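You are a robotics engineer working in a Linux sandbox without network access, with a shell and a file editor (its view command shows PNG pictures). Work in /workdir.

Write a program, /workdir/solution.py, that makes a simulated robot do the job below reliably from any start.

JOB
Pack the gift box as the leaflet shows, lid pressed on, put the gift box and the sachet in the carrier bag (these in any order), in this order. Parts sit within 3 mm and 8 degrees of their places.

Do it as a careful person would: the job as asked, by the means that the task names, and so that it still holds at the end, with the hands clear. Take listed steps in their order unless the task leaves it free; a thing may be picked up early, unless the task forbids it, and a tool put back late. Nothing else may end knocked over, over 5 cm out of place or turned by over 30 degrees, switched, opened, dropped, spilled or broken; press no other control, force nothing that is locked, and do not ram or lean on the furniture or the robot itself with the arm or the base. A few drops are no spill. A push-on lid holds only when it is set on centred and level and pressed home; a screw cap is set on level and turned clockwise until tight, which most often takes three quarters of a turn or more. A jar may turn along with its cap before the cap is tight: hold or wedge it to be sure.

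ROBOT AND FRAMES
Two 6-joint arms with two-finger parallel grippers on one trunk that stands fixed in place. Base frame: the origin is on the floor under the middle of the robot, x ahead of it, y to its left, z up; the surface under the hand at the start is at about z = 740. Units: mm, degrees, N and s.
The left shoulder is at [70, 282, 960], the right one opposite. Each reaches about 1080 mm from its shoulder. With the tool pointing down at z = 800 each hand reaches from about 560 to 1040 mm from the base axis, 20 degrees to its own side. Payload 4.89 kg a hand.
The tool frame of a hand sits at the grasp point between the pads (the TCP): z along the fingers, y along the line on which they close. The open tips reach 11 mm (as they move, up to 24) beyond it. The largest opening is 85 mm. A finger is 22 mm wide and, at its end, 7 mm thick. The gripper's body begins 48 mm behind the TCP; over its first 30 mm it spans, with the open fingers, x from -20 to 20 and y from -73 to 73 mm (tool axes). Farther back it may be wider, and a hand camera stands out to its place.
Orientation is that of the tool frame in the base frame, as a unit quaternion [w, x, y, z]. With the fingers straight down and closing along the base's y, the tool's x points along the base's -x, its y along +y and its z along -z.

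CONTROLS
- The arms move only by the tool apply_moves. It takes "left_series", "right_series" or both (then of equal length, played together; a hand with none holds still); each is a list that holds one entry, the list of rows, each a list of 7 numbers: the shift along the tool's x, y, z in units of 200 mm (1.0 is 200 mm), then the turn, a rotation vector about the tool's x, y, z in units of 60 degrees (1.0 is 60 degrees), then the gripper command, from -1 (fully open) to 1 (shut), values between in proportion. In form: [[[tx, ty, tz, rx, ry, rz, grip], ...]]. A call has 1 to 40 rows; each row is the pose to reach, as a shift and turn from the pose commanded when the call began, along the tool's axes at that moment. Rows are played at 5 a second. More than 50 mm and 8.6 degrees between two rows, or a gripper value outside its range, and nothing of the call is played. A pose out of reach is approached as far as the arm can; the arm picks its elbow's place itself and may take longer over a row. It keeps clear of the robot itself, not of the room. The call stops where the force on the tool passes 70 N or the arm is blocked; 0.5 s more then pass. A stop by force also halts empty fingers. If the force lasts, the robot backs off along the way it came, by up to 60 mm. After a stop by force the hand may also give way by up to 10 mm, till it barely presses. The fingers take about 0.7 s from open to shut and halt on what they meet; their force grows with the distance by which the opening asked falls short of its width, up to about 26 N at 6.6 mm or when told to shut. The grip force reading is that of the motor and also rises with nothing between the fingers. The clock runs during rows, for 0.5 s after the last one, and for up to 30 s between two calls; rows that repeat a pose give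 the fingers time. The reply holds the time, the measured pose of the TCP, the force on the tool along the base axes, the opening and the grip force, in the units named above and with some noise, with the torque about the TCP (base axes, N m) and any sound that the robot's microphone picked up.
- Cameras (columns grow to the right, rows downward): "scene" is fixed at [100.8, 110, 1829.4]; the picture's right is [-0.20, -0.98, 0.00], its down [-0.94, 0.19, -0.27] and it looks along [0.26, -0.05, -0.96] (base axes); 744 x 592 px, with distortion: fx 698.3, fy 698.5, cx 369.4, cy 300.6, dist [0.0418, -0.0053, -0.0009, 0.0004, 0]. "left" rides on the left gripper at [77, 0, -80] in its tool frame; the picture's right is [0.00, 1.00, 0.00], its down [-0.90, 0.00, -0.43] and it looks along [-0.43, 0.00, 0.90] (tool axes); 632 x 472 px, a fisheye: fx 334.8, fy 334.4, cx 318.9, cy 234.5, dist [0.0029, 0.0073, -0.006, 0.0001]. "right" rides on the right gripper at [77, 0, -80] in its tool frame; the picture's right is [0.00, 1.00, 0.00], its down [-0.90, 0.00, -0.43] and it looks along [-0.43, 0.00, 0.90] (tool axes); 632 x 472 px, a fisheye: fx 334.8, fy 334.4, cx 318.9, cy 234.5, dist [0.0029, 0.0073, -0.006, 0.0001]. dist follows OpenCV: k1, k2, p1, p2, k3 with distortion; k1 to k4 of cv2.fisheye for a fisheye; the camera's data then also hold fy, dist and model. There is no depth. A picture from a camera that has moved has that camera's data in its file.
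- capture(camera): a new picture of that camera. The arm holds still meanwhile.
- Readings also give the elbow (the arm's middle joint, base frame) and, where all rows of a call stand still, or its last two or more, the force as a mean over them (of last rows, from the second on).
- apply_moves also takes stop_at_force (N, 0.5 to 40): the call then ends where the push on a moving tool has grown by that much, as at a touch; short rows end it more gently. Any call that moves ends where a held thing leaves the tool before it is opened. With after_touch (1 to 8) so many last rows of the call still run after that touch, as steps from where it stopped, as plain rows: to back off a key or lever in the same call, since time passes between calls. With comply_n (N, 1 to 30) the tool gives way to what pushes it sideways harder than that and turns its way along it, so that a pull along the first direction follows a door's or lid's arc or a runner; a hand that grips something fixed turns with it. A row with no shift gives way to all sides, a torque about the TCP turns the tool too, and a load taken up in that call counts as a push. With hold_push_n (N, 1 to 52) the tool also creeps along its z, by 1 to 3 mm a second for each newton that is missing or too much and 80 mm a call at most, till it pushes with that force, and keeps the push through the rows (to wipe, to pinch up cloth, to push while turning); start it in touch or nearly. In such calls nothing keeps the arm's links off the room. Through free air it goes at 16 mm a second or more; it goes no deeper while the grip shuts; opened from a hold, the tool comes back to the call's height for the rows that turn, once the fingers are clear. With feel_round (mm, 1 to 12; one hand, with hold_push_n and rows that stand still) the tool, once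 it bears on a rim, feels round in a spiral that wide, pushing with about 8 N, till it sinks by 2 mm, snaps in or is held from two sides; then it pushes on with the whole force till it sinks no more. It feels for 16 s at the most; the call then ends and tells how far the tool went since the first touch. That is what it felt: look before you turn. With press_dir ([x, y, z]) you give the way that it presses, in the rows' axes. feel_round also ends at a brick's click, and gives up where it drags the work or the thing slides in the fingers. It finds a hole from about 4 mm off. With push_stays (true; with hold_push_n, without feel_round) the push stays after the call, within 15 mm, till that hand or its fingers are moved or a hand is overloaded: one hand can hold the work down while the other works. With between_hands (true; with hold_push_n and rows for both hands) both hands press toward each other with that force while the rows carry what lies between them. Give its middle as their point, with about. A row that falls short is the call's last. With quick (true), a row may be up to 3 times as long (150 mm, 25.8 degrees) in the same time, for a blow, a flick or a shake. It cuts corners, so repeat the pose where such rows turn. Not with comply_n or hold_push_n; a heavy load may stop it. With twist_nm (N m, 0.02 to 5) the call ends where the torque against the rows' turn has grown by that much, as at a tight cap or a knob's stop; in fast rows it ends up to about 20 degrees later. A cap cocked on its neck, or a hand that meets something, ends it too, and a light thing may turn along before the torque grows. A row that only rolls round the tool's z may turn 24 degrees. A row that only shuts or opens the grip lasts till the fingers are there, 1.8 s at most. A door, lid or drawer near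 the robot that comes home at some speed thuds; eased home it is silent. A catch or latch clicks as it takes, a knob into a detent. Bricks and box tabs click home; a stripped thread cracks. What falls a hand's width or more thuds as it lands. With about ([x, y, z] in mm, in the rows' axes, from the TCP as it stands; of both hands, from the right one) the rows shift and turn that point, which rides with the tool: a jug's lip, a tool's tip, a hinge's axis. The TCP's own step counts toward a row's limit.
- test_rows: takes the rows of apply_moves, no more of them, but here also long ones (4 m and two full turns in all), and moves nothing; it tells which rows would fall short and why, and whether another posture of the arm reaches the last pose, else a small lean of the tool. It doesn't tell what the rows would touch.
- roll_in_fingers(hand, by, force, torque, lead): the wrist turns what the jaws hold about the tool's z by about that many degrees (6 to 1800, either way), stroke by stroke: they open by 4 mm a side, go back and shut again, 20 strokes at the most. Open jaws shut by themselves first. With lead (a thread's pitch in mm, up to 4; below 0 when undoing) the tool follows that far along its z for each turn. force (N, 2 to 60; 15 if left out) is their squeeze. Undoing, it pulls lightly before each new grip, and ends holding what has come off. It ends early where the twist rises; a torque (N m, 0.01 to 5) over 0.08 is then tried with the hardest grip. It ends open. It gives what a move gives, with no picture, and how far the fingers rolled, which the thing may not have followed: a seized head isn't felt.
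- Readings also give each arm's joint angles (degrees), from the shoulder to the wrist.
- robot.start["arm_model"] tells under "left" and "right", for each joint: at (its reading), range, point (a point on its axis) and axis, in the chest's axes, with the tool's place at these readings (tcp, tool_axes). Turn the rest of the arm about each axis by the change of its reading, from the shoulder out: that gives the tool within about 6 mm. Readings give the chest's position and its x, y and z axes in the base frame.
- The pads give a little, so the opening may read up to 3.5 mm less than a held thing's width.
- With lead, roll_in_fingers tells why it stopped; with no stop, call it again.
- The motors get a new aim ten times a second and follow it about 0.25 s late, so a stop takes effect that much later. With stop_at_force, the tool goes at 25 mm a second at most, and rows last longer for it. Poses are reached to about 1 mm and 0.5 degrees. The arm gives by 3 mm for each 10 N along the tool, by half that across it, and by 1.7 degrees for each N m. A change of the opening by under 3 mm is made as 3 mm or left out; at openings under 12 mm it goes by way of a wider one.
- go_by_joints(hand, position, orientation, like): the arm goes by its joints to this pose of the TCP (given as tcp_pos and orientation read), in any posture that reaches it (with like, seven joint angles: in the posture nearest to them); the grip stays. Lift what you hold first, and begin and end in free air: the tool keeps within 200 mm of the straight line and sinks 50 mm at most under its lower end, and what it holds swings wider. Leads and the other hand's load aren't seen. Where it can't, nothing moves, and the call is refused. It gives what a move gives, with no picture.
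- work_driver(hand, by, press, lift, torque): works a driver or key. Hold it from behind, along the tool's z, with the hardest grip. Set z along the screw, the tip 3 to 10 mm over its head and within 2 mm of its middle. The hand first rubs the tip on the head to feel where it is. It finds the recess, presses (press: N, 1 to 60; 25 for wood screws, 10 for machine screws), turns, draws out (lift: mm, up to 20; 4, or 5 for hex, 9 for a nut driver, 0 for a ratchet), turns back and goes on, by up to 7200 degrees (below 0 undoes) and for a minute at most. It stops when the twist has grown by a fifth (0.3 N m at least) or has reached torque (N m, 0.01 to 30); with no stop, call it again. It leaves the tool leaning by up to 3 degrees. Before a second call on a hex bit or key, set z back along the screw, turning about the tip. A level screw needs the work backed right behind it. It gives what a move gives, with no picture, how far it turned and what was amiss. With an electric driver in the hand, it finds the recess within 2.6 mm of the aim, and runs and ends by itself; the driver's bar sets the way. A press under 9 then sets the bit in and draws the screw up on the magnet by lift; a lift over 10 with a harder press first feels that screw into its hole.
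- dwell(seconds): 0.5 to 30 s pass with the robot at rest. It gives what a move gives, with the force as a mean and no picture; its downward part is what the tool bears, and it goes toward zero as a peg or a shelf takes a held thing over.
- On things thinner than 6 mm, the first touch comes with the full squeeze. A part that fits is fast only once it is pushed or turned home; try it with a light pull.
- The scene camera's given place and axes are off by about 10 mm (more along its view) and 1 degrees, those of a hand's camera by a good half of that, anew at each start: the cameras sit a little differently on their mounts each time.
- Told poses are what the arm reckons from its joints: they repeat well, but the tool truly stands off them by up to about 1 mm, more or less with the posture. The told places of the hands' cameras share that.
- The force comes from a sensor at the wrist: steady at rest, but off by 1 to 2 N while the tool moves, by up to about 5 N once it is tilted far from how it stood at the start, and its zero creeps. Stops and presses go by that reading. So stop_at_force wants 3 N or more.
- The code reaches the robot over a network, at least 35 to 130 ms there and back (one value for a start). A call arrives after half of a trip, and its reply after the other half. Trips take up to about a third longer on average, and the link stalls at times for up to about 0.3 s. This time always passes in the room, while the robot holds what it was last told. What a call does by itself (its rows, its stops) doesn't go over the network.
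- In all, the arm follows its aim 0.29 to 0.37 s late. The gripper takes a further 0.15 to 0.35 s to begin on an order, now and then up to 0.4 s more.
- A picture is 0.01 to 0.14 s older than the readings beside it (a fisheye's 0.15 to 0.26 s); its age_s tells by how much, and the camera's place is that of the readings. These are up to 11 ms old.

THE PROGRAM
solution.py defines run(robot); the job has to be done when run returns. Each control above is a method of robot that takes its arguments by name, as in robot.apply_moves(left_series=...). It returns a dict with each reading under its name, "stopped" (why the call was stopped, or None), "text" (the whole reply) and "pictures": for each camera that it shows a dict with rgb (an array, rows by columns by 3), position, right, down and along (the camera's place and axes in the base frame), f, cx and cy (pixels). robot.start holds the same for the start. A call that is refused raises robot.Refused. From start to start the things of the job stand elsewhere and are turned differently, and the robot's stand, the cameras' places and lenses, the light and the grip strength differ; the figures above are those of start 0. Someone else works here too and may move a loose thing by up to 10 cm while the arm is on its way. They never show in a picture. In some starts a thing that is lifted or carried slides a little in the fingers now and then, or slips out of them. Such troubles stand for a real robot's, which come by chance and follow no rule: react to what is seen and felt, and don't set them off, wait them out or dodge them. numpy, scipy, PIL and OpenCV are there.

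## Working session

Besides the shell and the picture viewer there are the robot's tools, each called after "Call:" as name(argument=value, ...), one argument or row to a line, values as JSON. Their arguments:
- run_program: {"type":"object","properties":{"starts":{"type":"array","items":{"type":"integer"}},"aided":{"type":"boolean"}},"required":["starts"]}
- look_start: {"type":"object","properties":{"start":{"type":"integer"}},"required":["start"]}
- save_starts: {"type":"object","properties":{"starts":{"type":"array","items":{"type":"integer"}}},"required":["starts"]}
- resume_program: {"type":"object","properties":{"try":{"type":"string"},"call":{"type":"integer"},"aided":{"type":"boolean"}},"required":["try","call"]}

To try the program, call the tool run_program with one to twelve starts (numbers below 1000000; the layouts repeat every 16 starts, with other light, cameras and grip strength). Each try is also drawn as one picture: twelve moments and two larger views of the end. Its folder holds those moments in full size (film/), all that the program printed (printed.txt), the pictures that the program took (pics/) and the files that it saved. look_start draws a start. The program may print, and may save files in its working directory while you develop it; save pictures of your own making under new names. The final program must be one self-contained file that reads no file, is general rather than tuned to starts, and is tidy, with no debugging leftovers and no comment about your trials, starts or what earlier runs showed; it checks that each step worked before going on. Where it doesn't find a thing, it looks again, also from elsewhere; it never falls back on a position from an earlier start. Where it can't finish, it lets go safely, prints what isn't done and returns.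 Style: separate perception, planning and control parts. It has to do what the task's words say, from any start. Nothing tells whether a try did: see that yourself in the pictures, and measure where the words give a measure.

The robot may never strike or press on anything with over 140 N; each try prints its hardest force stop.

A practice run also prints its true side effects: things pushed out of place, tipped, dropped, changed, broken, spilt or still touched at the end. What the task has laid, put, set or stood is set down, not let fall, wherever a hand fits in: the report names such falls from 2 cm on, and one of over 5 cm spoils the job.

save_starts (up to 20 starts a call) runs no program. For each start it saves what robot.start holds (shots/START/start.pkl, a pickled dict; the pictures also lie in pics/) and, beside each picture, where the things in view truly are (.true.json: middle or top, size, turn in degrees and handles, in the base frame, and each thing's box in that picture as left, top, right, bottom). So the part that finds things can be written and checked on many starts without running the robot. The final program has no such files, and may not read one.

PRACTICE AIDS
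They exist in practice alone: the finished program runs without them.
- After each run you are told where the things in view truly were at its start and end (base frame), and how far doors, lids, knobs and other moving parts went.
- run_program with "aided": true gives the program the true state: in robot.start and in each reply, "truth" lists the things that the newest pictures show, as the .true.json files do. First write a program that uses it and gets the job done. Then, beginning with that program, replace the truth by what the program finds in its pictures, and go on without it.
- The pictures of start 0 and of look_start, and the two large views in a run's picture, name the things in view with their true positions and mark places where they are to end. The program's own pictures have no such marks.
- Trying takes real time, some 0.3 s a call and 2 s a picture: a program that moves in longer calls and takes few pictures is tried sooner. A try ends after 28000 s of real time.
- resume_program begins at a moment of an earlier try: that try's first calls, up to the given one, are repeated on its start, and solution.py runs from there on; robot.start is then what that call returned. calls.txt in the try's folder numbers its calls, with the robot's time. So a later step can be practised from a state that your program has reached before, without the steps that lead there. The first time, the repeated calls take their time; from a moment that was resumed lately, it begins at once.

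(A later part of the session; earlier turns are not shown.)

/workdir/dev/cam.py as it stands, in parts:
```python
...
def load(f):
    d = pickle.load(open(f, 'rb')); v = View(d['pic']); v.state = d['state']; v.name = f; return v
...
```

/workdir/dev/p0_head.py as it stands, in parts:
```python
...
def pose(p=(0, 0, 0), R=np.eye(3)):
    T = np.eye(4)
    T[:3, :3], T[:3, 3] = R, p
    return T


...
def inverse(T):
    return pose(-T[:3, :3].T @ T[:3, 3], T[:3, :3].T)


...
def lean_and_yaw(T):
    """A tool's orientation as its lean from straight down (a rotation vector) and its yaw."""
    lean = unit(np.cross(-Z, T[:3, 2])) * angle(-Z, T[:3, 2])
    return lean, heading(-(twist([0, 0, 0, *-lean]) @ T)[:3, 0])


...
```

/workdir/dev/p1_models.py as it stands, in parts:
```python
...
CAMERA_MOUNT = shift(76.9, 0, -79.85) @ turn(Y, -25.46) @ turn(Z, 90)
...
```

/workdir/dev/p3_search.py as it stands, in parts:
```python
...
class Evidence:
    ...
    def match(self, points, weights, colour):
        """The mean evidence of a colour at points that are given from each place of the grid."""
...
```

```bash
cd /workdir && cat > /tmp/t1.py <<'EOF'
exec(open('/workdir/dev/lib.py').read())
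import re
for d in ['runs/024_start9','runs/019_start3']:
    last={}; k=0
    for l in open(d+'/log.txt'):
        m=re.match(r'#(\d+) t[\d.]+ (left|right) .*?\[([^\]]*)\] F',l)
        if m: last[m[2]]=np.array(eval(m[3]))
        m=re.match(r'#(\d+) capture (\w+)',l)
        if m:
            p=pickle.load(open(f'{d}/v{int(m[1]):03d}.pkl','rb'))['pic']
            C=pose(p['position'],np.column_stack([p['right'],p['down'],p['along']]))@inverse(CAMERA_MOUNT)
            dv=C[:3,3]-last[m[2]]; k+=1
            if k<42: print(m[1],m[2],last[m[2]].round(),'yaw %4.0f'%lean_and_yaw(C)[1],'base',dv.round(1),'tool',(dv@C[:3,:3]).round(1))
    print()
print(p.keys(), p['position'], p['right'])
EOF
python3 /tmp/t1.py
```

```text
5 left [ 360.  330. 1001.] yaw  -90 base [0.1 0.5 0.2] tool [ 0.5  0.1 -0.1]
8 left [ 360.  190. 1000.] yaw  -90 base [-0.   0.5 -0.1] tool [ 0.5 -0.   0.2]
11 left [ 360.   50. 1000.] yaw  -90 base [-0.   0.1  0.1] tool [ 0.1 -0.  -0. ]
14 left [ 360.  -90. 1000.] yaw  -90 base [-0.1  0.4 -0. ] tool [ 0.4 -0.1  0.1]
18 left [334.  84. 908.] yaw   80 base [ 0.   0.5 -0. ] tool [-0.5  0.  -0.1]
21 left [424. 114. 875.] yaw    0 base [-0.   0.1 -0.1] tool [-0.   0.1  0.1]
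24 left [320.  -6. 920.] yaw    0 base [ 0.1  0.4 -0.1] tool [-0.   0.4  0.1]
27 left [409.  52. 865.] yaw  -85 base [-0.1  0.2  0. ] tool [ 0.2 -0.1 -0.1]
30 left [312.  15. 954.] yaw  -85 base [-0.1  0.4 -0.1] tool [ 0.4 -0.   0.2]
33 left [ 390.   53. 1000.] yaw  -87 base [-0.1  0.3 -0. ] tool [ 0.3 -0.1 -0. ]
36 left [ 389.  214. 1000.] yaw  -87 base [-0.2  0.5 -0.1] tool [ 0.4 -0.2  0.1]
39 left [361. -16. 959.] yaw  -90 base [ 0.2  0.2 -0.2] tool [0.2 0.2 0.2]
42 left [360. 173. 961.] yaw  -90 base [0.2 0.1 0.2] tool [ 0.1  0.2 -0.1]
45 left [380. 363. 961.] yaw  -90 base [0.  0.4 0.2] tool [ 0.5  0.  -0.2]
48 left [365. 374. 960.] yaw   -0 base [0.1 0.5 0.1] tool [-0.1  0.5 -0.1]
51 left [343.  94. 962.] yaw    0 base [ 0.1  0.3 -0. ] tool [-0.1  0.3  0. ]
54 left [401. 306. 963.] yaw   80 base [0.1 0.4 0.1] tool [-0.4 -0.1 -0.1]
59 right [335.  24. 903.] yaw  -80 base [ 1.5 -0.3  0.1] tool [-0.6  1.4 -0.2]
62 right [423. 113. 869.] yaw   -0 base [ 1.6 -0.1  0.2] tool [-1.5 -0.1 -0.6]
65 right [321.  -7. 914.] yaw    0 base [ 1.4 -0.4 -0.1] tool [-1.2 -0.4  0.5]
68 right [409.  56. 859.] yaw   85 base [1.3 0.  0. ] tool [-0.1 -1.3  0. ]
71 right [312.  94. 949.] yaw   85 base [ 1.4 -0.  -0.2] tool [-0.1 -1.4  0.2]
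74 right [ 374. -197. 1043.] yaw   90 base [1.2 0.  0. ] tool [-0.  -1.2 -0. ]
77 right [ 374. -125. 1005.] yaw   90 base [ 1.4  0.  -0.1] tool [-0.1 -1.4  0.1]
81 right [ 375. -193. 1052.] yaw  -90 base [ 1.2 -0.1 -0.1] tool [-0.1  1.2  0.1]
86 right [359.  -3. 871.] yaw  -95 base [ 1.2 -0.1 -0. ] tool [-0.   1.2  0. ]
90 right [358. -13. 856.] yaw   -5 base [ 1.4 -0.3 -0.2] tool [-1.4 -0.2  0.2]
92 right [358. -14. 812.] yaw   -5 base [ 1.3  0.2 -0.3] tool [-1.3  0.3  0.3]
98 right [399. 122. 854.] yaw   91 base [ 1.4  0.1 -0.2] tool [-0.  -1.4  0.2]
100 right [399. 124. 805.] yaw   92 base [ 1.4 -0.2  0.1] tool [ 0.2 -1.4 -0.1]
108 right [399. 123. 854.] yaw   92 base [1.5 0.1 0. ] tool [-0.1 -1.5 -0. ]
110 right [400. 124. 805.] yaw   92 base [ 1.5  0.  -0. ] tool [ 0.  -1.5 -0. ]
118 right [400. 124. 854.] yaw   91 base [ 1.5  0.1 -0. ] tool [-0.1 -1.5  0. ]
120 right [402. 124. 804.] yaw   92 base [ 1.4 -0.1  0.1] tool [ 0.1 -1.3 -0.2]
130 right [403. -23. 805.] yaw   45 base [ 1.4  0.1 -0.1] tool [-1.1 -0.9  0.1]
137 right [360. -17. 959.] yaw  -90 base [ 1.2 -0.  -0.4] tool [-0.1  1.2  0.3]
140 right [359. 174. 962.] yaw  -90 base [ 1.1 -0.1 -0.1] tool [-0.1  1.1  0. ]
143 right [343.  94. 962.] yaw    0 base [ 1.5 -0.  -0. ] tool [-1.5 -0.   0. ]
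148 right [396. -18. 870.] yaw  -45 base [ 1.4  0.2 -0.1] tool [-0.8  1.1  0.3]
152 right [404. -24. 857.] yaw   45 base [ 1.5  0.2 -0.2] tool [-1.2 -1.   0.2]
154 right [404. -24. 811.] yaw   45 base [ 1.4  0.1 -0. ] tool [-1.1 -0.9  0. ]

5 left [ 361.  330. 1001.] yaw  -90 base [-0.3  0.  -0.2] tool [-0.  -0.3  0.2]
8 left [ 360.  189. 1000.] yaw  -90 base [ 0.1  0.4 -0.2] tool [0.4 0.1 0.3]
11 left [360.  50. 999.] yaw  -90 base [-0.   0.3 -0.2] tool [ 0.2 -0.   0.2]
14 left [ 361.  -90. 1000.] yaw  -90 base [-0.1  0.4 -0. ] tool [ 0.4 -0.1  0.2]
18 left [516. -83. 906.] yaw   80 base [0.2 0.4 0. ] tool [-0.4 -0.1 -0.1]
21 left [605. -53. 875.] yaw   -0 base [ 0.   0.3 -0. ] tool [-0.   0.3  0. ]
24 left [ 505. -153.  918.] yaw  -20 base [-0.2  0.   0.2] tool [ 0.2 -0.1 -0.2]
27 left [ 590. -115.  864.] yaw  -85 base [-0.1  0.3  0.1] tool [ 0.3 -0.1 -0.1]
30 left [ 507. -150.  955.] yaw  -65 base [0.3 0.5 0.1] tool [ 0.3  0.5 -0. ]
33 left [ 542. -132. 1000.] yaw  -87 base [-0.   0.3 -0. ] tool [ 0.3 -0.   0. ]
36 left [ 541.   28. 1000.] yaw  -87 base [-0.   0.1 -0. ] tool [ 0.1 -0.   0. ]
39 left [ 524. -199.  958.] yaw  -70 base [-0.4  0.1  0.1] tool [ 0.3 -0.3 -0. ]
42 left [512. -12. 962.] yaw  -90 base [-0.2  0.3  0. ] tool [ 0.3 -0.2  0. ]
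45 left [531. 177. 961.] yaw  -90 base [ 0.1  0.2 -0. ] tool [0.2 0.1 0. ]
48 left [516. 188. 960.] yaw   -0 base [-0.3  0.3 -0.1] tool [0.3 0.3 0.1]
51 left [495. -91. 961.] yaw    0 base [ 0.1  0.4 -0. ] tool [-0.1  0.4  0. ]
54 left [552. 121. 963.] yaw   80 base [ 0.4  0.2 -0.6] tool [-0.3 -0.4  0.6]
59 right [ 508. -143.  902.] yaw  -80 base [0.8 0.  0. ] tool [-0.1  0.8 -0.1]
62 right [596. -53. 870.] yaw    0 base [ 1.1  0.5 -0.4] tool [-1.2  0.5  0.1]
65 right [ 493. -172.  913.] yaw    0 base [ 1.1  0.4 -0.1] tool [-1.1  0.4  0.5]
68 right [ 584. -111.  860.] yaw   85 base [0.9 0.1 0. ] tool [-0.2 -0.8  0. ]
71 right [486. -73. 950.] yaw   85 base [ 0.9 -0.1 -0.3] tool [-0.1 -0.9  0.3]
74 right [ 525. -382. 1043.] yaw   90 base [1.3 0.3 0.1] tool [-0.3 -1.3 -0.2]
77 right [ 526. -310. 1004.] yaw   90 base [0.9 0.2 0.1] tool [-0.1 -0.9 -0.2]
81 right [ 526. -379. 1052.] yaw  -90 base [ 0.9  0.2 -0.3] tool [0.2 0.9 0.3]
86 right [ 505. -110.  870.] yaw  -92 base [ 1.   0.3 -0.2] tool [0.4 1.  0.2]
90 right [ 504. -119.  856.] yaw   -1 base [ 1.2 -0.  -0.2] tool [-1.2  0.   0.2]
92 right [ 504. -120.  811.] yaw   -1 base [1.2 0.3 0. ] tool [-1.2  0.3 -0. ]
98 right [ 602. -101.  855.] yaw   -7 base [ 1.   0.  -0.1] tool [-1.   0.1  0.1]
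100 right [ 602. -101.  805.] yaw   -7 base [ 0.9  0.1 -0.2] tool [-0.9  0.2  0.2]
107 right [ 603. -100.  841.] yaw   -7 base [ 1.2  0.2 -0.4] tool [-1.1  0.3  0.4]
112 right [376.  41. 877.] yaw   -6 base [ 0.9 -0.1 -0.3] tool [-0.8  0.   0.6]
116 right [389.  37. 871.] yaw   85 base [ 1.2  0.4 -0.2] tool [-0.5 -1.2  0.2]
118 right [389.  38. 826.] yaw   85 base [1.1 0.2 0.1] tool [-0.3 -1.1 -0.1]
124 right [611. -39. 881.] yaw   83 base [0.9 0.3 0.1] tool [-0.4 -0.9 -0.1]
126 right [611. -36. 830.] yaw   83 base [1.  0.4 0.1] tool [-0.5 -0.9 -0.1]
133 right [611. -36. 855.] yaw   83 base [1.  0.3 0.3] tool [-0.4 -1.  -0.3]
138 right [542. 155. 879.] yaw  156 base [ 1.1  0.2 -0.3] tool [ 1.  -0.7  0. ]
142 right [531. 160. 870.] yaw   67 base [ 1.   0.2 -0.1] tool [-0.6 -0.9  0.1]
144 right [530. 160. 825.] yaw   66 base [1.3 0.3 0.3] tool [-0.8 -1.1 -0.3]
150 right [606. -78. 879.] yaw   83 base [ 1.1 -0.1 -0.3] tool [-0.1 -1.1  0.3]

dict_keys(['position', 'right', 'down', 'along', 'f', 'cx', 'cy', 'fy', 'dist', 'model', 'age_s', 'png']) [ 458.6 -376.5 1114.1] [-0.01  1.   -0.  ]
```

```bash
cd /workdir && for s in 12 2 13; do echo "=== $s"; awk '/>>> DROP tag/{f=1} f' runs/024_start$s/log.txt | grep -E "^(tag|TRUTH (tag|sachet)|>>>|=====|TROUBLE|[a-z ]* transfers|print)" | grep -v SEAT | sed 's/np.float64//g' | cut -c1-150 | head -34; done
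```

```text
=== 12
>>> DROP tag row 37
TROUBLE what the hand held has slipped out w381.pkl
===== pack the tag 1 recover
tag refit 9 [(0.55), (0.36)] 377 col 1.02 moved [ 0.01  0.91 -0.04] err [-217.2  -82.   -48.4] tilt 74.1
print lead 0.032 upright 0.27
===== pack the tag 1 
tag transfers 0 []
tag transfers 0 []
lid transfers 40 [('left', 0.2, False), ('left', 0.4, False), ('right', 0.3, False), ('right', 0.3, False)]
tag transfers 0 []
tag transfers 0 []
box transfers 8 [('left', 2.9, False), ('left', 2.9, False), ('left', 3.6, False), ('right', 3.3, False)]
tag transfers 0 []
tag transfers 0 []
box transfers 8 [('left', 3.0, False), ('left', 3.0, False), ('left', 3.5, False), ('left', 3.6, False)]
tag transfers 2 [('left', 4.8, True), ('left', 5.7, True)]
tag refit 1 [(0.5), (0.23)] 124 col 1.02 moved [-0.21 -0.71 -0.29] err [-194.4 -144.7  -48.7] tilt 65.1
tag newest 0.50 124
tag refit 2 [(0.38), (0.15)] 248 col 1.02 moved [ 0.16  0.95 -0.02] err [-194.3 -143.8  -48.8] tilt 75.5
TROUBLE the tag is not where it was w481.pkl
===== pack the tag 2 recover
tag refit 8 [(0.66), (0.62)] 124 col 0.91 moved [-0.15 -0.17 -5.02] err [-214.1 -412.5  -31. ] tilt 0.0
print lead 0.000 upright 1.00
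===== pack the tag 2 
tag transfers 0 []
tag transfers 0 []
box transfers 8 [('left', 3.0, False), ('left', 3.0, False), ('left', 3.6, False), ('left', 3.7, False)]
tag transfers 0 []
tag transfers 0 []
box transfers 8 [('left', 3.0, False), ('left', 3.0, False), ('left', 3.5, False), ('left', 3.6, False)]
tag transfers 0 []
tag transfers 0 []
box transfers 8 [('left', 3.0, False), ('left', 3.0, False), ('left', 3.6, False), ('left', 3.7, False)]
tag transfers 0 []
=== 2
>>> DROP tag row 36
TROUBLE what the hand held has slipped out w428.pkl
===== pack the tag 1 recover
tag refit 9 [(0.4)] 527 col 0.59 moved [0.15 0.43 2.67] err [ 1.4  1.3 37.7] tilt 7.6
===== pack the tag 1 
tag transfers 2 [('left', 0.2, True), ('right', 0.2, True)]
tag refit 1 [(0.65)] 124 col 0.21 moved [-0.87 -1.97 -0.74] err [ 0.5 -0.7 36.9] tilt 4.4
TROUBLE the tag is not where it was w461.pkl
===== pack the tag 2 recover
tag refit 9 [(0.49)] 414 col 0.47 moved [ 0.35  0.27 -1.05] err [ 1.7  1.6 36.6] tilt 10.4
===== pack the tag 2 
tag transfers 2 [('right', 0.3, True), ('left', 0.2, True)]
tag refit 1 [(0.56)] 124 col 0.18 moved [-0.99  0.37  0.  ] err [ 0.7  1.9 36.6] tilt 14.9
TROUBLE the tag is not where it was w496.pkl
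===== pack the tag 3 recover
tag refit 8 [(0.43)] 553 col 0.58 moved [-2.    2.01  1.52] err [-0.3  3.6 38.1] tilt 15.7
===== pack the tag 3 
tag transfers 2 [('right', 0.4, True), ('left', 0.3, True)]
tag refit 1 [(0.67)] 124 col 0.18 moved [ 0.01 -0.92 -0.93] err [-0.3  2.7 37.2] tilt 16.5
TROUBLE the tag is not where it was w527.pkl
===== pack the tag 4 recover
tag refit 9 [(0.48)] 571 col 0.58 moved [0.98 0.07 1.  ] err [ 0.7  3.6 39.1] tilt 16.6
===== pack the tag 4 
tag transfers 2 [('left', 0.3, True), ('right', 0.4, True)]
tag refit 1 [(0.6)] 124 col 0.20 moved [-1.   -2.42  0.1 ] err [-0.3  1.2 39.2] tilt 16.5
TROUBLE the tag is not where it was w563.pkl
===== pack the tag 5 recover
tag refit 9 [(0.47)] 545 col 0.67 moved [-0.22  0.02 -2.63] err [ 0.5  3.7 36.5] tilt 16.0
===== pack the tag 5 
tag transfers 2 [('left', 0.3, True), ('right', 0.4, True)]
tag refit 1 [(0.62)] 124 col 0.20 moved [ 0.46 -0.24 -0.42] err [ 1.   3.4 36.1] tilt 17.4
TROUBLE the tag is not where it was w597.pkl
===== pack the tag 6 recover
tag refit 9 [(0.55)] 248 col 0.63 moved [0.18 1.22 0.48] err [-249.6  531.7  -43.6] tilt 24.2
=== 13
>>> DROP tag row 25
TROUBLE what the hand held has slipped out w354.pkl
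===== pack the tag 1 recover
tag refit 9 [(0.96)] 447 col 0.91 moved [ 0. -0. -0.] err [1.2 0.1 0.9] tilt 60.6
print lead -0.066 upright 0.49
===== pack the tag 1 
tag transfers 0 []
tag transfers 0 []
box transfers 0 []
TRUTH tag [493.0, -141.0, 756.0] -> [493.0, -140.0, 747.0] 90
TROUBLE there was no room to take the tag w388.pkl
===== pack the tag 2 recover
tag refit 9 [(0.86), (0.86)] 443 col 0.92 moved [ 0.83  0.92 -9.72] err [2.  0.  0.1] tilt 90.0
print lead 0.039 upright -0.00
===== pack the tag 2 
tag transfers 0 []
tag transfers 0 []
box transfers 0 []
TROUBLE there was no room to take the tag w423.pkl
===== pack the tag 3 recover
tag refit 9 [(0.93), (0.84)] 862 col 0.89 moved [-0.12  0.07  0.13] err [1.9 0.1 0.3] tilt 90.0
print lead 0.071 upright -0.00
===== pack the tag 3 
tag transfers 0 []
tag transfers 0 []
box transfers 0 []
TROUBLE there was no room to take the tag w464.pkl
===== pack the tag 4 recover
tag refit 9 [(0.96), (0.89)] 496 col 0.93 moved [-0.94 -0.54 -0.13] err [ 1.  -0.5  0.1] tilt 90.0
print lead 0.060 upright -0.00
===== pack the tag 4 
tag transfers 0 []
tag transfers 113 [('right', 8.9, False), ('right', 8.9, False), ('left', 9.3, False), ('left', 9.3, False)]
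tag refit 1 [(0.96), (0.86)] 124 col 0.98 moved [ 1.59  0.29 -0.11] err [ 2.5 -0.2  0. ] tilt 90.0
```

```bash
cd /workdir && grep -n -B12 -A2 "TRUTH sachet" runs/024_start13/log.txt | sed 's/np.float64//g' | cut -c1-170 | head -50; python3 - <<'EOF'
import re,glob,collections,numpy as np
S=collections.defaultdict(list)
for d in sorted(glob.glob('/workdir/runs/019_start*')+glob.glob('/workdir/runs/02*_start*')):
    for l in open(d+'/log.txt'):
        l=l.replace('np.float64','').replace('(','').replace(')','')
        m=re.match(r'(.*) refit (\d+) \[([^\]]*)\] (\d+) col (\S+) moved .* err \[([^\]]*)\]',l)
        if m and int(m[2])>3:
            e=np.linalg.norm(np.array(m[6].split(),float)); s=max(eval('['+m[3]+']'))
            if e<5 or 16<e<17.5 and m[1]=='box': S[m[1]].append(s)
for k,v in S.items(): print(k,len(v),np.percentile(v,[0,1,5,20,50,95]).round(2))
EOF
```

```text
438-tag refit 1 [(0.89), (0.8)] 76 col 1.01 moved [ 1.09 -0.23 -0.18] err [ 1.8 -0.6  0. ] tilt 0.0
439-tag newest 0.80 76
440-#342 t664.2 right  [394.8, 112.6, 877.4] F [-0.5, -0.2, -0.6] w 16.1 0.0  
441-#344 t670.1 right  [407.4, 111.6, 877.4] F [-1.2, 0.6, -0.6] w 16.1 0.0  
442-#345 capture right
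443-tag refit 2 [(0.92), (0.9)] 158 col 1.01 moved [-0.61  0.22  0.08] err [ 1.2 -0.4  0.1] tilt 0.0
444-tag newest 0.94 83
445-#346 t672.1 right  [408.1, 113.1, 832.3] F [-0.6, 1.2, -0.4] w 16.1 0.0  
446-#347 capture right
447-tag refit 3 [(0.94), (0.93)] 241 col 1.01 moved [0.06 0.02 0.03] err [ 1.3 -0.3  0.1] tilt 0.0
448-tag newest 0.94 83
449-#348 t674.9 right {'stop_at_force': 6} [407.2, 112.9, 802.1] F [-0.5, 0.4, -0.1] M [-0.06, -0.08, 0.02] w 16.1 0.1  
450:TRUTH sachet [545.0, 255.0, 794.0] -> [621.0, 261.0, 752.0] 99
451-#349 t676.3 right  [406.9, 112.9, 802.1] F [-2.0, 0.7, -0.2] w 1.9 28.3  
452-TRUTH tag [407.0, 113.0, 766.0] -> [407.0, 112.0, 792.0] 0
box 180 [0.27 0.35 0.45 0.63 0.78 0.92]
insert 44 [0.74 0.77 0.83 0.91 0.93 0.95]
lid 161 [0.59 0.62 0.73 0.81 0.89 0.94]
sachet 170 [0.5  0.57 0.62 0.67 0.71 0.85]
clay mask 52 [0.71 0.72 0.73 0.75 0.78 0.83]
night cream 63 [0.63 0.64 0.67 0.7  0.77 0.85]
soap 67 [0.72 0.75 0.79 0.82 0.85 0.89]
face cream 43 [0.68 0.68 0.69 0.73 0.76 0.82]
tag 77 [0.81 0.82 0.84 0.87 0.91 0.96]
```

```bash
cd /workdir && ls dev && wc -l dev/p*.py dev/dbg.py && cat dev/p0_*.py dev/p2_*.py
```

```text
bak1
bak2
base.py
brief.sh
build.sh
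cal6.pkl
cal_survey.pkl
cam.py
dbg.py
dropbuild.sh
ed.py
fix6L.npy
fix6R.npy
lib.py
mech.py
mech2.py
mech3.py
p0_head.py
p1_models.py
p2_view.py
p3_search.py
p4_world.py
p5_plan.py
p6_control.py
p7_job.py
slips.py
survey.py
t_dump.py
t_flip.py
t_plan.py
world16.pkl
world17.pkl
world18.pkl
world19.pkl
world20.pkl
world21.pkl
world22.pkl
world23.pkl
world24.pkl
world25.pkl
world26.pkl
world27.pkl
world28.pkl
world29.pkl
world30.pkl
world31.pkl
x_drag.py
x_drop.py
x_flat.py
x_wiggle.py
xbuild.sh
   175 dev/p0_head.py
   306 dev/p1_models.py
   229 dev/p2_view.py
   193 dev/p3_search.py
   202 dev/p4_world.py
   404 dev/p5_plan.py
   371 dev/p6_control.py
   397 dev/p7_job.py
    46 dev/dbg.py
  2323 total
"""Packs the gift box as its leaflet shows and puts the box and the sachet into the carrier bag.

The file has five parts: geometry, models of the things, perception, planning, control, and the
job that strings them together. Units are mm, degrees and N; a pose is a 4 x 4 matrix.
"""
import collections
import contextlib
import functools
import itertools
from dataclasses import dataclass, field

import cv2
import numpy as np
from scipy import ndimage
from scipy.spatial import ConvexHull
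from scipy.spatial.transform import Rotation


class Trouble(Exception):
    """A step did not work out; the job looks again and tries once more."""


class NoWay(Trouble):
    """The hand has no free way to a pose."""


# ======================================================================================
# Geometry
# ======================================================================================

X, Y, Z = np.eye(3)


def unit(v):
    v = np.asarray(v, float)
    return v / (np.linalg.norm(v, axis=-1, keepdims=True) + 1e-12)


def pose(p=(0, 0, 0), R=np.eye(3)):
    T = np.eye(4)
    T[:3, :3], T[:3, 3] = R, p
    return T


def shift(x=0.0, y=0.0, z=0.0):
    return pose((x, y, z))


def turn(axis, degrees):
    """A pure rotation about an axis through the origin."""
    return pose(R=cv2.Rodrigues(unit(axis) * np.radians(degrees))[0])


def twist(v):
    """The pose for three shifts and a rotation vector."""
    return pose(v[:3], cv2.Rodrigues(np.radians(np.asarray(v[3:6], float)))[0])


def rotation_vector(R):
    return Rotation.from_matrix(R[:3, :3]).as_rotvec(degrees=True)


def inverse(T):
    return pose(-T[:3, :3].T @ T[:3, 3], T[:3, :3].T)


def carry(T, points):
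    return np.asarray(points, float) @ T[:3, :3].T + T[:3, 3]


def angle(a, b):
    return float(np.degrees(np.arccos(np.clip(unit(a) @ unit(b), -1, 1))))


def wrap(degrees, period=360):
    return (degrees + period / 2) % period - period / 2


def heading(v):
    return float(np.degrees(np.arctan2(v[1], v[0])))


def apart(A, B):
    """Distance and angle between two poses."""
    return (float(np.linalg.norm(A[:3, 3] - B[:3, 3])),
            float(np.linalg.norm(rotation_vector(A[:3, :3].T @ B[:3, :3]))))


def raising(up):
    """The shortest turn that points the given direction upward."""
    return turn(np.cross(up, Z) + 1e-9 * X, angle(up, Z))


def levelled(T):
    return pose(T[:3, 3], raising(T[:3, 2])[:3, :3] @ T[:3, :3])


def tool_down(p, yaw=0.0, pitch=0.0):
    """A tool pose with the fingers down; at yaw 0 the camera is on the robot's side."""
    return pose(p) @ turn(Z, yaw) @ turn(Y, 180 + pitch)


def lean_and_yaw(T):
    """A tool's orientation as its lean from straight down (a rotation vector) and its yaw."""
    lean = unit(np.cross(-Z, T[:3, 2])) * angle(-Z, T[:3, 2])
    return lean, heading(-(twist([0, 0, 0, *-lean]) @ T)[:3, 0])


def orientation_path(start, end, spin=None):
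    """Orientations between two tool poses as a function of 0..1, and the degrees on the way.

    Of the two ways round the vertical, the one nearer to spin is taken.
    """
    (lean0, yaw0), (lean1, yaw1) = lean_and_yaw(start), lean_and_yaw(end)
    yawing = (spin or 0) + wrap(yaw1 - yaw0 - (spin or 0))

    def between(s):
        return (twist([0, 0, 0, *(lean0 + s * (lean1 - lean0))]) @ tool_down((0, 0, 0), yaw0 + s * yawing))[:3, :3]

    return between, abs(yawing) + np.linalg.norm(lean1 - lean0)


@dataclass
class Block:
    """An oriented cuboid, or a cylinder about its z: it hides things and is in a hand's way."""
    T: np.ndarray
    half: np.ndarray
    round: bool = False

    def moved(self, T):
        return Block(T @ self.T, self.half, self.round)

    def distance(self, points):
        """Signed distance of points from the block."""
        q = np.abs((points - self.T[:3, 3]) @ self.T[:3, :3])
        if self.round:
            q = np.stack([np.hypot(q[..., 0], q[..., 1]), q[..., 2]], -1) - self.half[1:]
        else:
            q = q - self.half
        return np.linalg.norm(np.maximum(q, 0), axis=-1) + np.minimum(q.max(axis=-1), 0)

    def entry(self, eye, ways, margin):
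        """After how many of its lengths each way from the eye meets the block, or infinity."""
        origin = (eye - self.T[:3, 3]) @ self.T[:3, :3]
        ways = ways @ self.T[:3, :3] + 1e-9
        a, b = (-self.half - margin - origin) / ways, (self.half + margin - origin) / ways
        enter, leave = np.minimum(a, b), np.maximum(a, b)
        if self.round:
            square = ways[..., 0] ** 2 + ways[..., 1] ** 2
            nearest = -(ways[..., :2] @ origin[:2]) / square
            chord = nearest ** 2 + ((self.half[0] + margin) ** 2 - origin[:2] @ origin[:2]) / square
            chord = np.sqrt(np.maximum(chord, 0))[..., None]
            enter[..., :2], leave[..., :2] = nearest[..., None] - chord, nearest[..., None] + chord
        enter, leave = enter.max(axis=-1), leave.min(axis=-1)
        return np.where((enter < leave) & (leave > 0), enter, np.inf)

    def skin(self, step):
        """Points all over the surface."""
        axes = [np.linspace(-h, h, int(np.ceil(2 * h / step)) + 1) for h in self.half]
        grid = np.stack(np.meshgrid(*axes), -1).reshape(-1, 3)
        grid = grid[np.isclose(np.abs(grid), self.half).any(axis=1)]
        if self.round:
            grid[:, :2] /= np.maximum(1, np.linalg.norm(grid[:, :2], axis=1) / self.half[0])[:, None]
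        return carry(self.T, grid)


def rod(a, b, radius):
    """A cylinder between two points."""
    return Block(pose((a + b) / 2) @ inverse(raising(b - a)), np.array([radius, radius, np.linalg.norm(b - a) / 2]), True)


def block(low, high):
    low, high = np.asarray(low, float), np.asarray(high, float)
    return Block(pose((low + high) / 2), np.abs(high - low) / 2)


# ======================================================================================
# Perception
# ======================================================================================

@dataclass
class Camera:
    """What is learnt about a hand's camera: where it truly sits, and its colour cast."""
    correction: np.ndarray = field(default_factory=lambda: np.eye(4))
    gain: np.ndarray = field(default_factory=lambda: np.ones(3))
    margin: float = 8.0


class View:
    """One picture of a hand's fisheye camera, with the hand and what it holds."""

    def __init__(self, picture, camera, opening):
        self.camera = camera
        self.raw = cv2.GaussianBlur(np.asarray(picture["rgb"], np.float32), (0, 0), 0.7)
        axes = np.column_stack([picture["right"], picture["down"], picture["along"]])
        self.told = pose(picture["position"], Rotation.from_matrix(axes).as_matrix())
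        self.tool = self.told @ inverse(CAMERA_MOUNT)
        self.focal = np.array([picture["f"], picture.get("fy", picture["f"])])
        self.centre = np.array([picture["cx"], picture["cy"]])
        self.lens = np.array(picture["dist"][:4])
        self.hand = [part.moved(self.tool) for part in finger_blocks(opening)[:10] + PALM[:1]]
        self.load = []

    @property
    def T(self):
        return self.told @ self.camera.correction

    def _bend(self, t2):
        k = self.lens
        return 1 + t2 * (k[0] + t2 * (k[1] + t2 * (k[2] + t2 * k[3])))

    def pixels(self, points):
        T = self.T
        q = (points - T[:3, 3]) @ T[:3, :3]
        r = np.hypot(q[..., 0], q[..., 1]) + 1e-9
        t = np.arctan2(r, q[..., 2])
        return q[..., :2] * (t * self._bend(np.minimum(t, 1.3) ** 2) / r)[..., None] * self.focal + self.centre

    def rays(self, pixels):
        m = (np.asarray(pixels, float) - self.centre) / self.focal
        d = np.linalg.norm(m, axis=-1) + 1e-9
        t = d
        for _ in range(4):
            t = d / self._bend(t * t)
        return np.concatenate([m * (np.sin(t) / d)[..., None], np.cos(t)[..., None]], -1) @ self.T[:3, :3].T

    def slopes(self, points):
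        """Pixels of points and their change for each mm along the base axes (n x 2 x 3)."""
        uv = self.pixels(points[:, None] + np.vstack([np.zeros(3), 0.01 * np.eye(3)]))
        return uv[:, 0], (uv[:, 1:] - uv[:, :1]).transpose(0, 2, 1) / 0.01

    def framed(self, uv, border=3):
        height, width = self.raw.shape[:2]
        inside = ((uv > border) & (uv < (width - 1 - border, height - 1 - border))).all(axis=-1)
        return inside & (np.linalg.norm((uv - self.centre) / self.focal, axis=-1) < 1.04)

    def shows(self, points, blocks=()):
        """Which points are in the picture and hidden neither by the hand nor by the blocks."""
        return self.framed(self.pixels(points)) & (self.free_way(points - self.T[:3, 3], blocks) >= 1)

    def free_way(self, ways, blocks):
        """After how many of its lengths each way from the camera meets the hand or a block."""
        eye = self.T[:3, 3]
        return np.min([part.entry(eye, ways, self.camera.margin) for part in self.hand + self.load]
                      + [part.entry(eye, ways, 1.0) for part in blocks], axis=0)


def sample(image, uv):
    """Bilinear look-up at pixel places given as rows x columns x 2."""
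    uv = uv.astype(np.float32)
    return cv2.remap(image, uv[..., 0], uv[..., 1], cv2.INTER_LINEAR, borderMode=cv2.BORDER_REPLICATE)


# ---- Fitting a shape's edges to pictures ---------------------------------------------

@dataclass
class Edges:
    """Model points in view, and how far along their normals the picture's edges lie from them."""
    index: np.ndarray
    points: np.ndarray
    gradient: np.ndarray
    offset: np.ndarray
    weight: np.ndarray
    expected: np.ndarray


def find_edges(view, shape, T, reach, blocks=()):
    at, direction, face1, face2, out, key = np.split(shape.edges[:, :18], 6, axis=1)
    to_eye = unit(carry(inverse(T), view.T[:3, 3]) - at)
    facing1, facing2 = (to_eye * face1).sum(1), (to_eye * face2).sum(1)
    outline = (facing1 > 0) != (facing2 > 0)
    marked = (shape.edges[:, 18] == MARK) & (facing1 > 0.2)
    crease = (shape.edges[:, 18] == CORNER) & (np.minimum(facing1, facing2) > 0.15)
    index = np.flatnonzero(outline | marked | crease)
    index = index[view.shows(carry(T, at[index]), [*blocks, *(blind.moved(T) for blind in shape.blinds)])]
    if not len(index):
        return Edges(index, np.zeros((0, 3)), np.zeros((0, 3)), *np.zeros((3, 0)))
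    points = carry(T, at[index])
    uv, slopes = view.slopes(points)
    along = unit(np.einsum("nij,nj->ni", slopes, direction[index] @ T[:3, :3].T))
    normal = along[:, ::-1] * (1, -1)
    outward = np.einsum("nij,nj->ni", slopes, out[index] @ T[:3, :3].T)
    normal *= np.where((normal * outward).sum(1) < 0, -1, 1)[:, None]

    steps = np.arange(-np.ceil(reach) - 3, np.ceil(reach) + 3.5)
    line = uv[:, None] + steps[:, None] * normal[:, None]
    profile = sum(sample(view.raw, line + side * along[:, None]) for side in (-1.2, 0, 1.2)) / 3 * view.camera.gain
    strength = np.linalg.norm(profile[:, 2:] - profile[:, :-2], axis=2)
    key = key[index] * ~crease[index, None]
    fall = np.einsum("nsc,nc->ns", profile[:, :-4] - profile[:, 4:], key)
    gate = np.where(key.any(axis=1)[:, None], np.clip(fall / 8, 0, 1), 1)
    before, here, after = strength[:, :-2], strength[:, 1:-1], strength[:, 2:]
    quality = np.where((here >= before) & (here > after), gate * here / (here + 12), 0)
    best = np.argmax(quality * np.exp(-0.5 * (steps[2:-2] / reach) ** 2), axis=1)
    rows = np.arange(len(index))
    a, b, c = before[rows, best], here[rows, best], after[rows, best]
    offset = steps[2:-2][best] + np.clip(0.5 * (a - c) / (a - 2 * b + c - 1e-6), -0.5, 0.5)
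    expected = np.where(crease[index], 0.3, 1.0)
    weight = expected * np.clip((quality[rows, best] - 0.2) / 0.35, 0, 1)
    return Edges(index, points, np.einsum("ni,nij->nj", normal, slopes), offset, weight, expected)


def pose_slopes(edges, about):
    """How the edges' offsets change with a shift and a turn about a point, in base axes."""
    return np.hstack([edges.gradient, np.radians(np.cross(edges.points - about, edges.gradient))])


def robust_weights(edges, left_over, reach):
    return edges.weight / (1 + (left_over / max(0.5, 0.3 * reach)) ** 2) ** 2 / EDGE_NOISE ** 2


def nudged(T, step):
    return pose(T[:3, 3] + step[:3], twist(step)[:3, :3] @ T[:3, :3])


def pose_error(T, guess):
    return np.concatenate([T[:3, 3] - guess[:3, 3], rotation_vector(T[:3, :3] @ guess[:3, :3].T)])


EDGE_NOISE = 1.5


@dataclass
class Fit:
    T: np.ndarray
    support: float
    count: int


def fit_shape(views, shape, guess, slack, reaches=(6, 4, 2.5, 1.5), blocks=(), axes=np.eye(3), start=None):
    """The pose near the guess that lays the shape's edges on those of the pictures.

    slack gives the guess's uncertainty: shifts along and turns about the given axes.
    """
    frame = np.kron(np.eye(2), axes)
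    prior = frame @ np.diag(1 / np.square(slack)) @ frame.T
    T = (guess if start is None else start).copy()
    for reach in reaches:
        found = [find_edges(view, shape, T, reach, blocks) for view in views]
        edges = Edges(*(np.concatenate([getattr(e, name) for e in found]) for name in Edges.__annotations__))
        slopes, error, step = pose_slopes(edges, T[:3, 3]), pose_error(T, guess), np.zeros(6)
        for width in (2 * reach, reach, reach):
            weighted = slopes.T * robust_weights(edges, edges.offset - slopes @ step, width)
            normal = weighted @ slopes + prior
            step = np.linalg.solve(normal, weighted @ edges.offset - prior @ error)
        T = nudged(T, step)
    hits = sum(agreeing(e, e.offset - pose_slopes(e, T[:3, 3]) @ step, 0.5 * (len(views) > 1)) for e in found)
    return Fit(T, hits / (edges.expected.sum() + 3), len(edges.index))


def agreeing(edges, left_over, play=0.0):
    """How many edges of one view lie where they should, when the view may be off by some play."""
    if play:
        weighted = edges.gradient.T * robust_weights(edges, left_over, 5)
        normal = weighted @ edges.gradient + np.eye(3) / play ** 2
        left_over = left_over - edges.gradient @ np.linalg.solve(normal, weighted @ left_over)
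    return float((edges.weight * np.exp(-0.5 * (left_over / 0.9) ** 2)).sum())


def adjust(camera, views, things):
    """Refines a camera's place together with the poses of some level things, given as (shape, pose).

    Returns the things' poses and the support of the view that fits worst.
    """
    poses = [T for _, T in things]
    size = 6 + 6 * len(things)
    prior = np.diag(1 / np.square([5, 5, 12, 0.6, 0.6, 0.6] + [30, 30, 0.3, 0.1, 0.1, 10] * len(things)))
    for reach in (14, 10, 7, 5, 3, 2, 1.5, 1.5):
        rows = []
        for view, (k, (shape, _)) in itertools.product(views, enumerate(things)):
            edges = find_edges(view, shape, poses[k], reach)
            slopes = np.zeros((len(edges.index), size))
            slopes[:, :6] = -pose_slopes(edges, view.T[:3, 3]) @ np.kron(np.eye(2), view.T[:3, :3])
            slopes[:, 6 + 6 * k:12 + 6 * k] = pose_slopes(edges, poses[k][:3, 3])
            rows.append((edges, slopes))
        error = np.concatenate([pose_error(camera.correction, np.eye(4))]
                               + [pose_error(T, guess) for T, (_, guess) in zip(poses, things)])
        step = np.zeros(size)
        for width in (2 * reach, reach, reach):
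            normal, right = prior.copy(), -prior @ error
            for edges, slopes in rows:
                weighted = slopes.T * robust_weights(edges, edges.offset - slopes @ step, width)
                normal, right = normal + weighted @ slopes, right + weighted @ edges.offset
            step = np.linalg.solve(normal, right)
        camera.correction = camera.correction @ twist(step[:6])
        poses = [nudged(T, step[6 + 6 * k:12 + 6 * k]) for k, T in enumerate(poses)]
    hits = [(agreeing(edges, edges.offset - slopes @ step, 0.5), edges.expected.sum()) for edges, slopes in rows]
    hits = np.reshape(hits, (len(views), -1, 2)).sum(axis=1)
    return poses, min((hit / expected for hit, expected in hits if expected > 100), default=0.0)


def calibrate(camera, views, things):
    """Finds where a camera truly sits on its hand; returns the things' refined poses, or None."""
    starts = itertools.product((0, -7, 7), (0, -7, 7), (0, -13, 13, -26, 26))
    results = []
    for offset in sorted(starts, key=lambda offset: np.linalg.norm(np.divide(offset, (1, 1, 3)))):
        camera.correction = shift(*offset)
        results.append((*adjust(camera, views, things), camera.correction))
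        if results[-1][1] > 0.72:
            break
    poses, support, correction = max(results, key=lambda result: result[1])
    LOG("calibration starts", len(results), "support %.2f" % support)
    camera.correction = correction if support > 0.55 else np.eye(4)
    return poses if support > 0.55 else None
```

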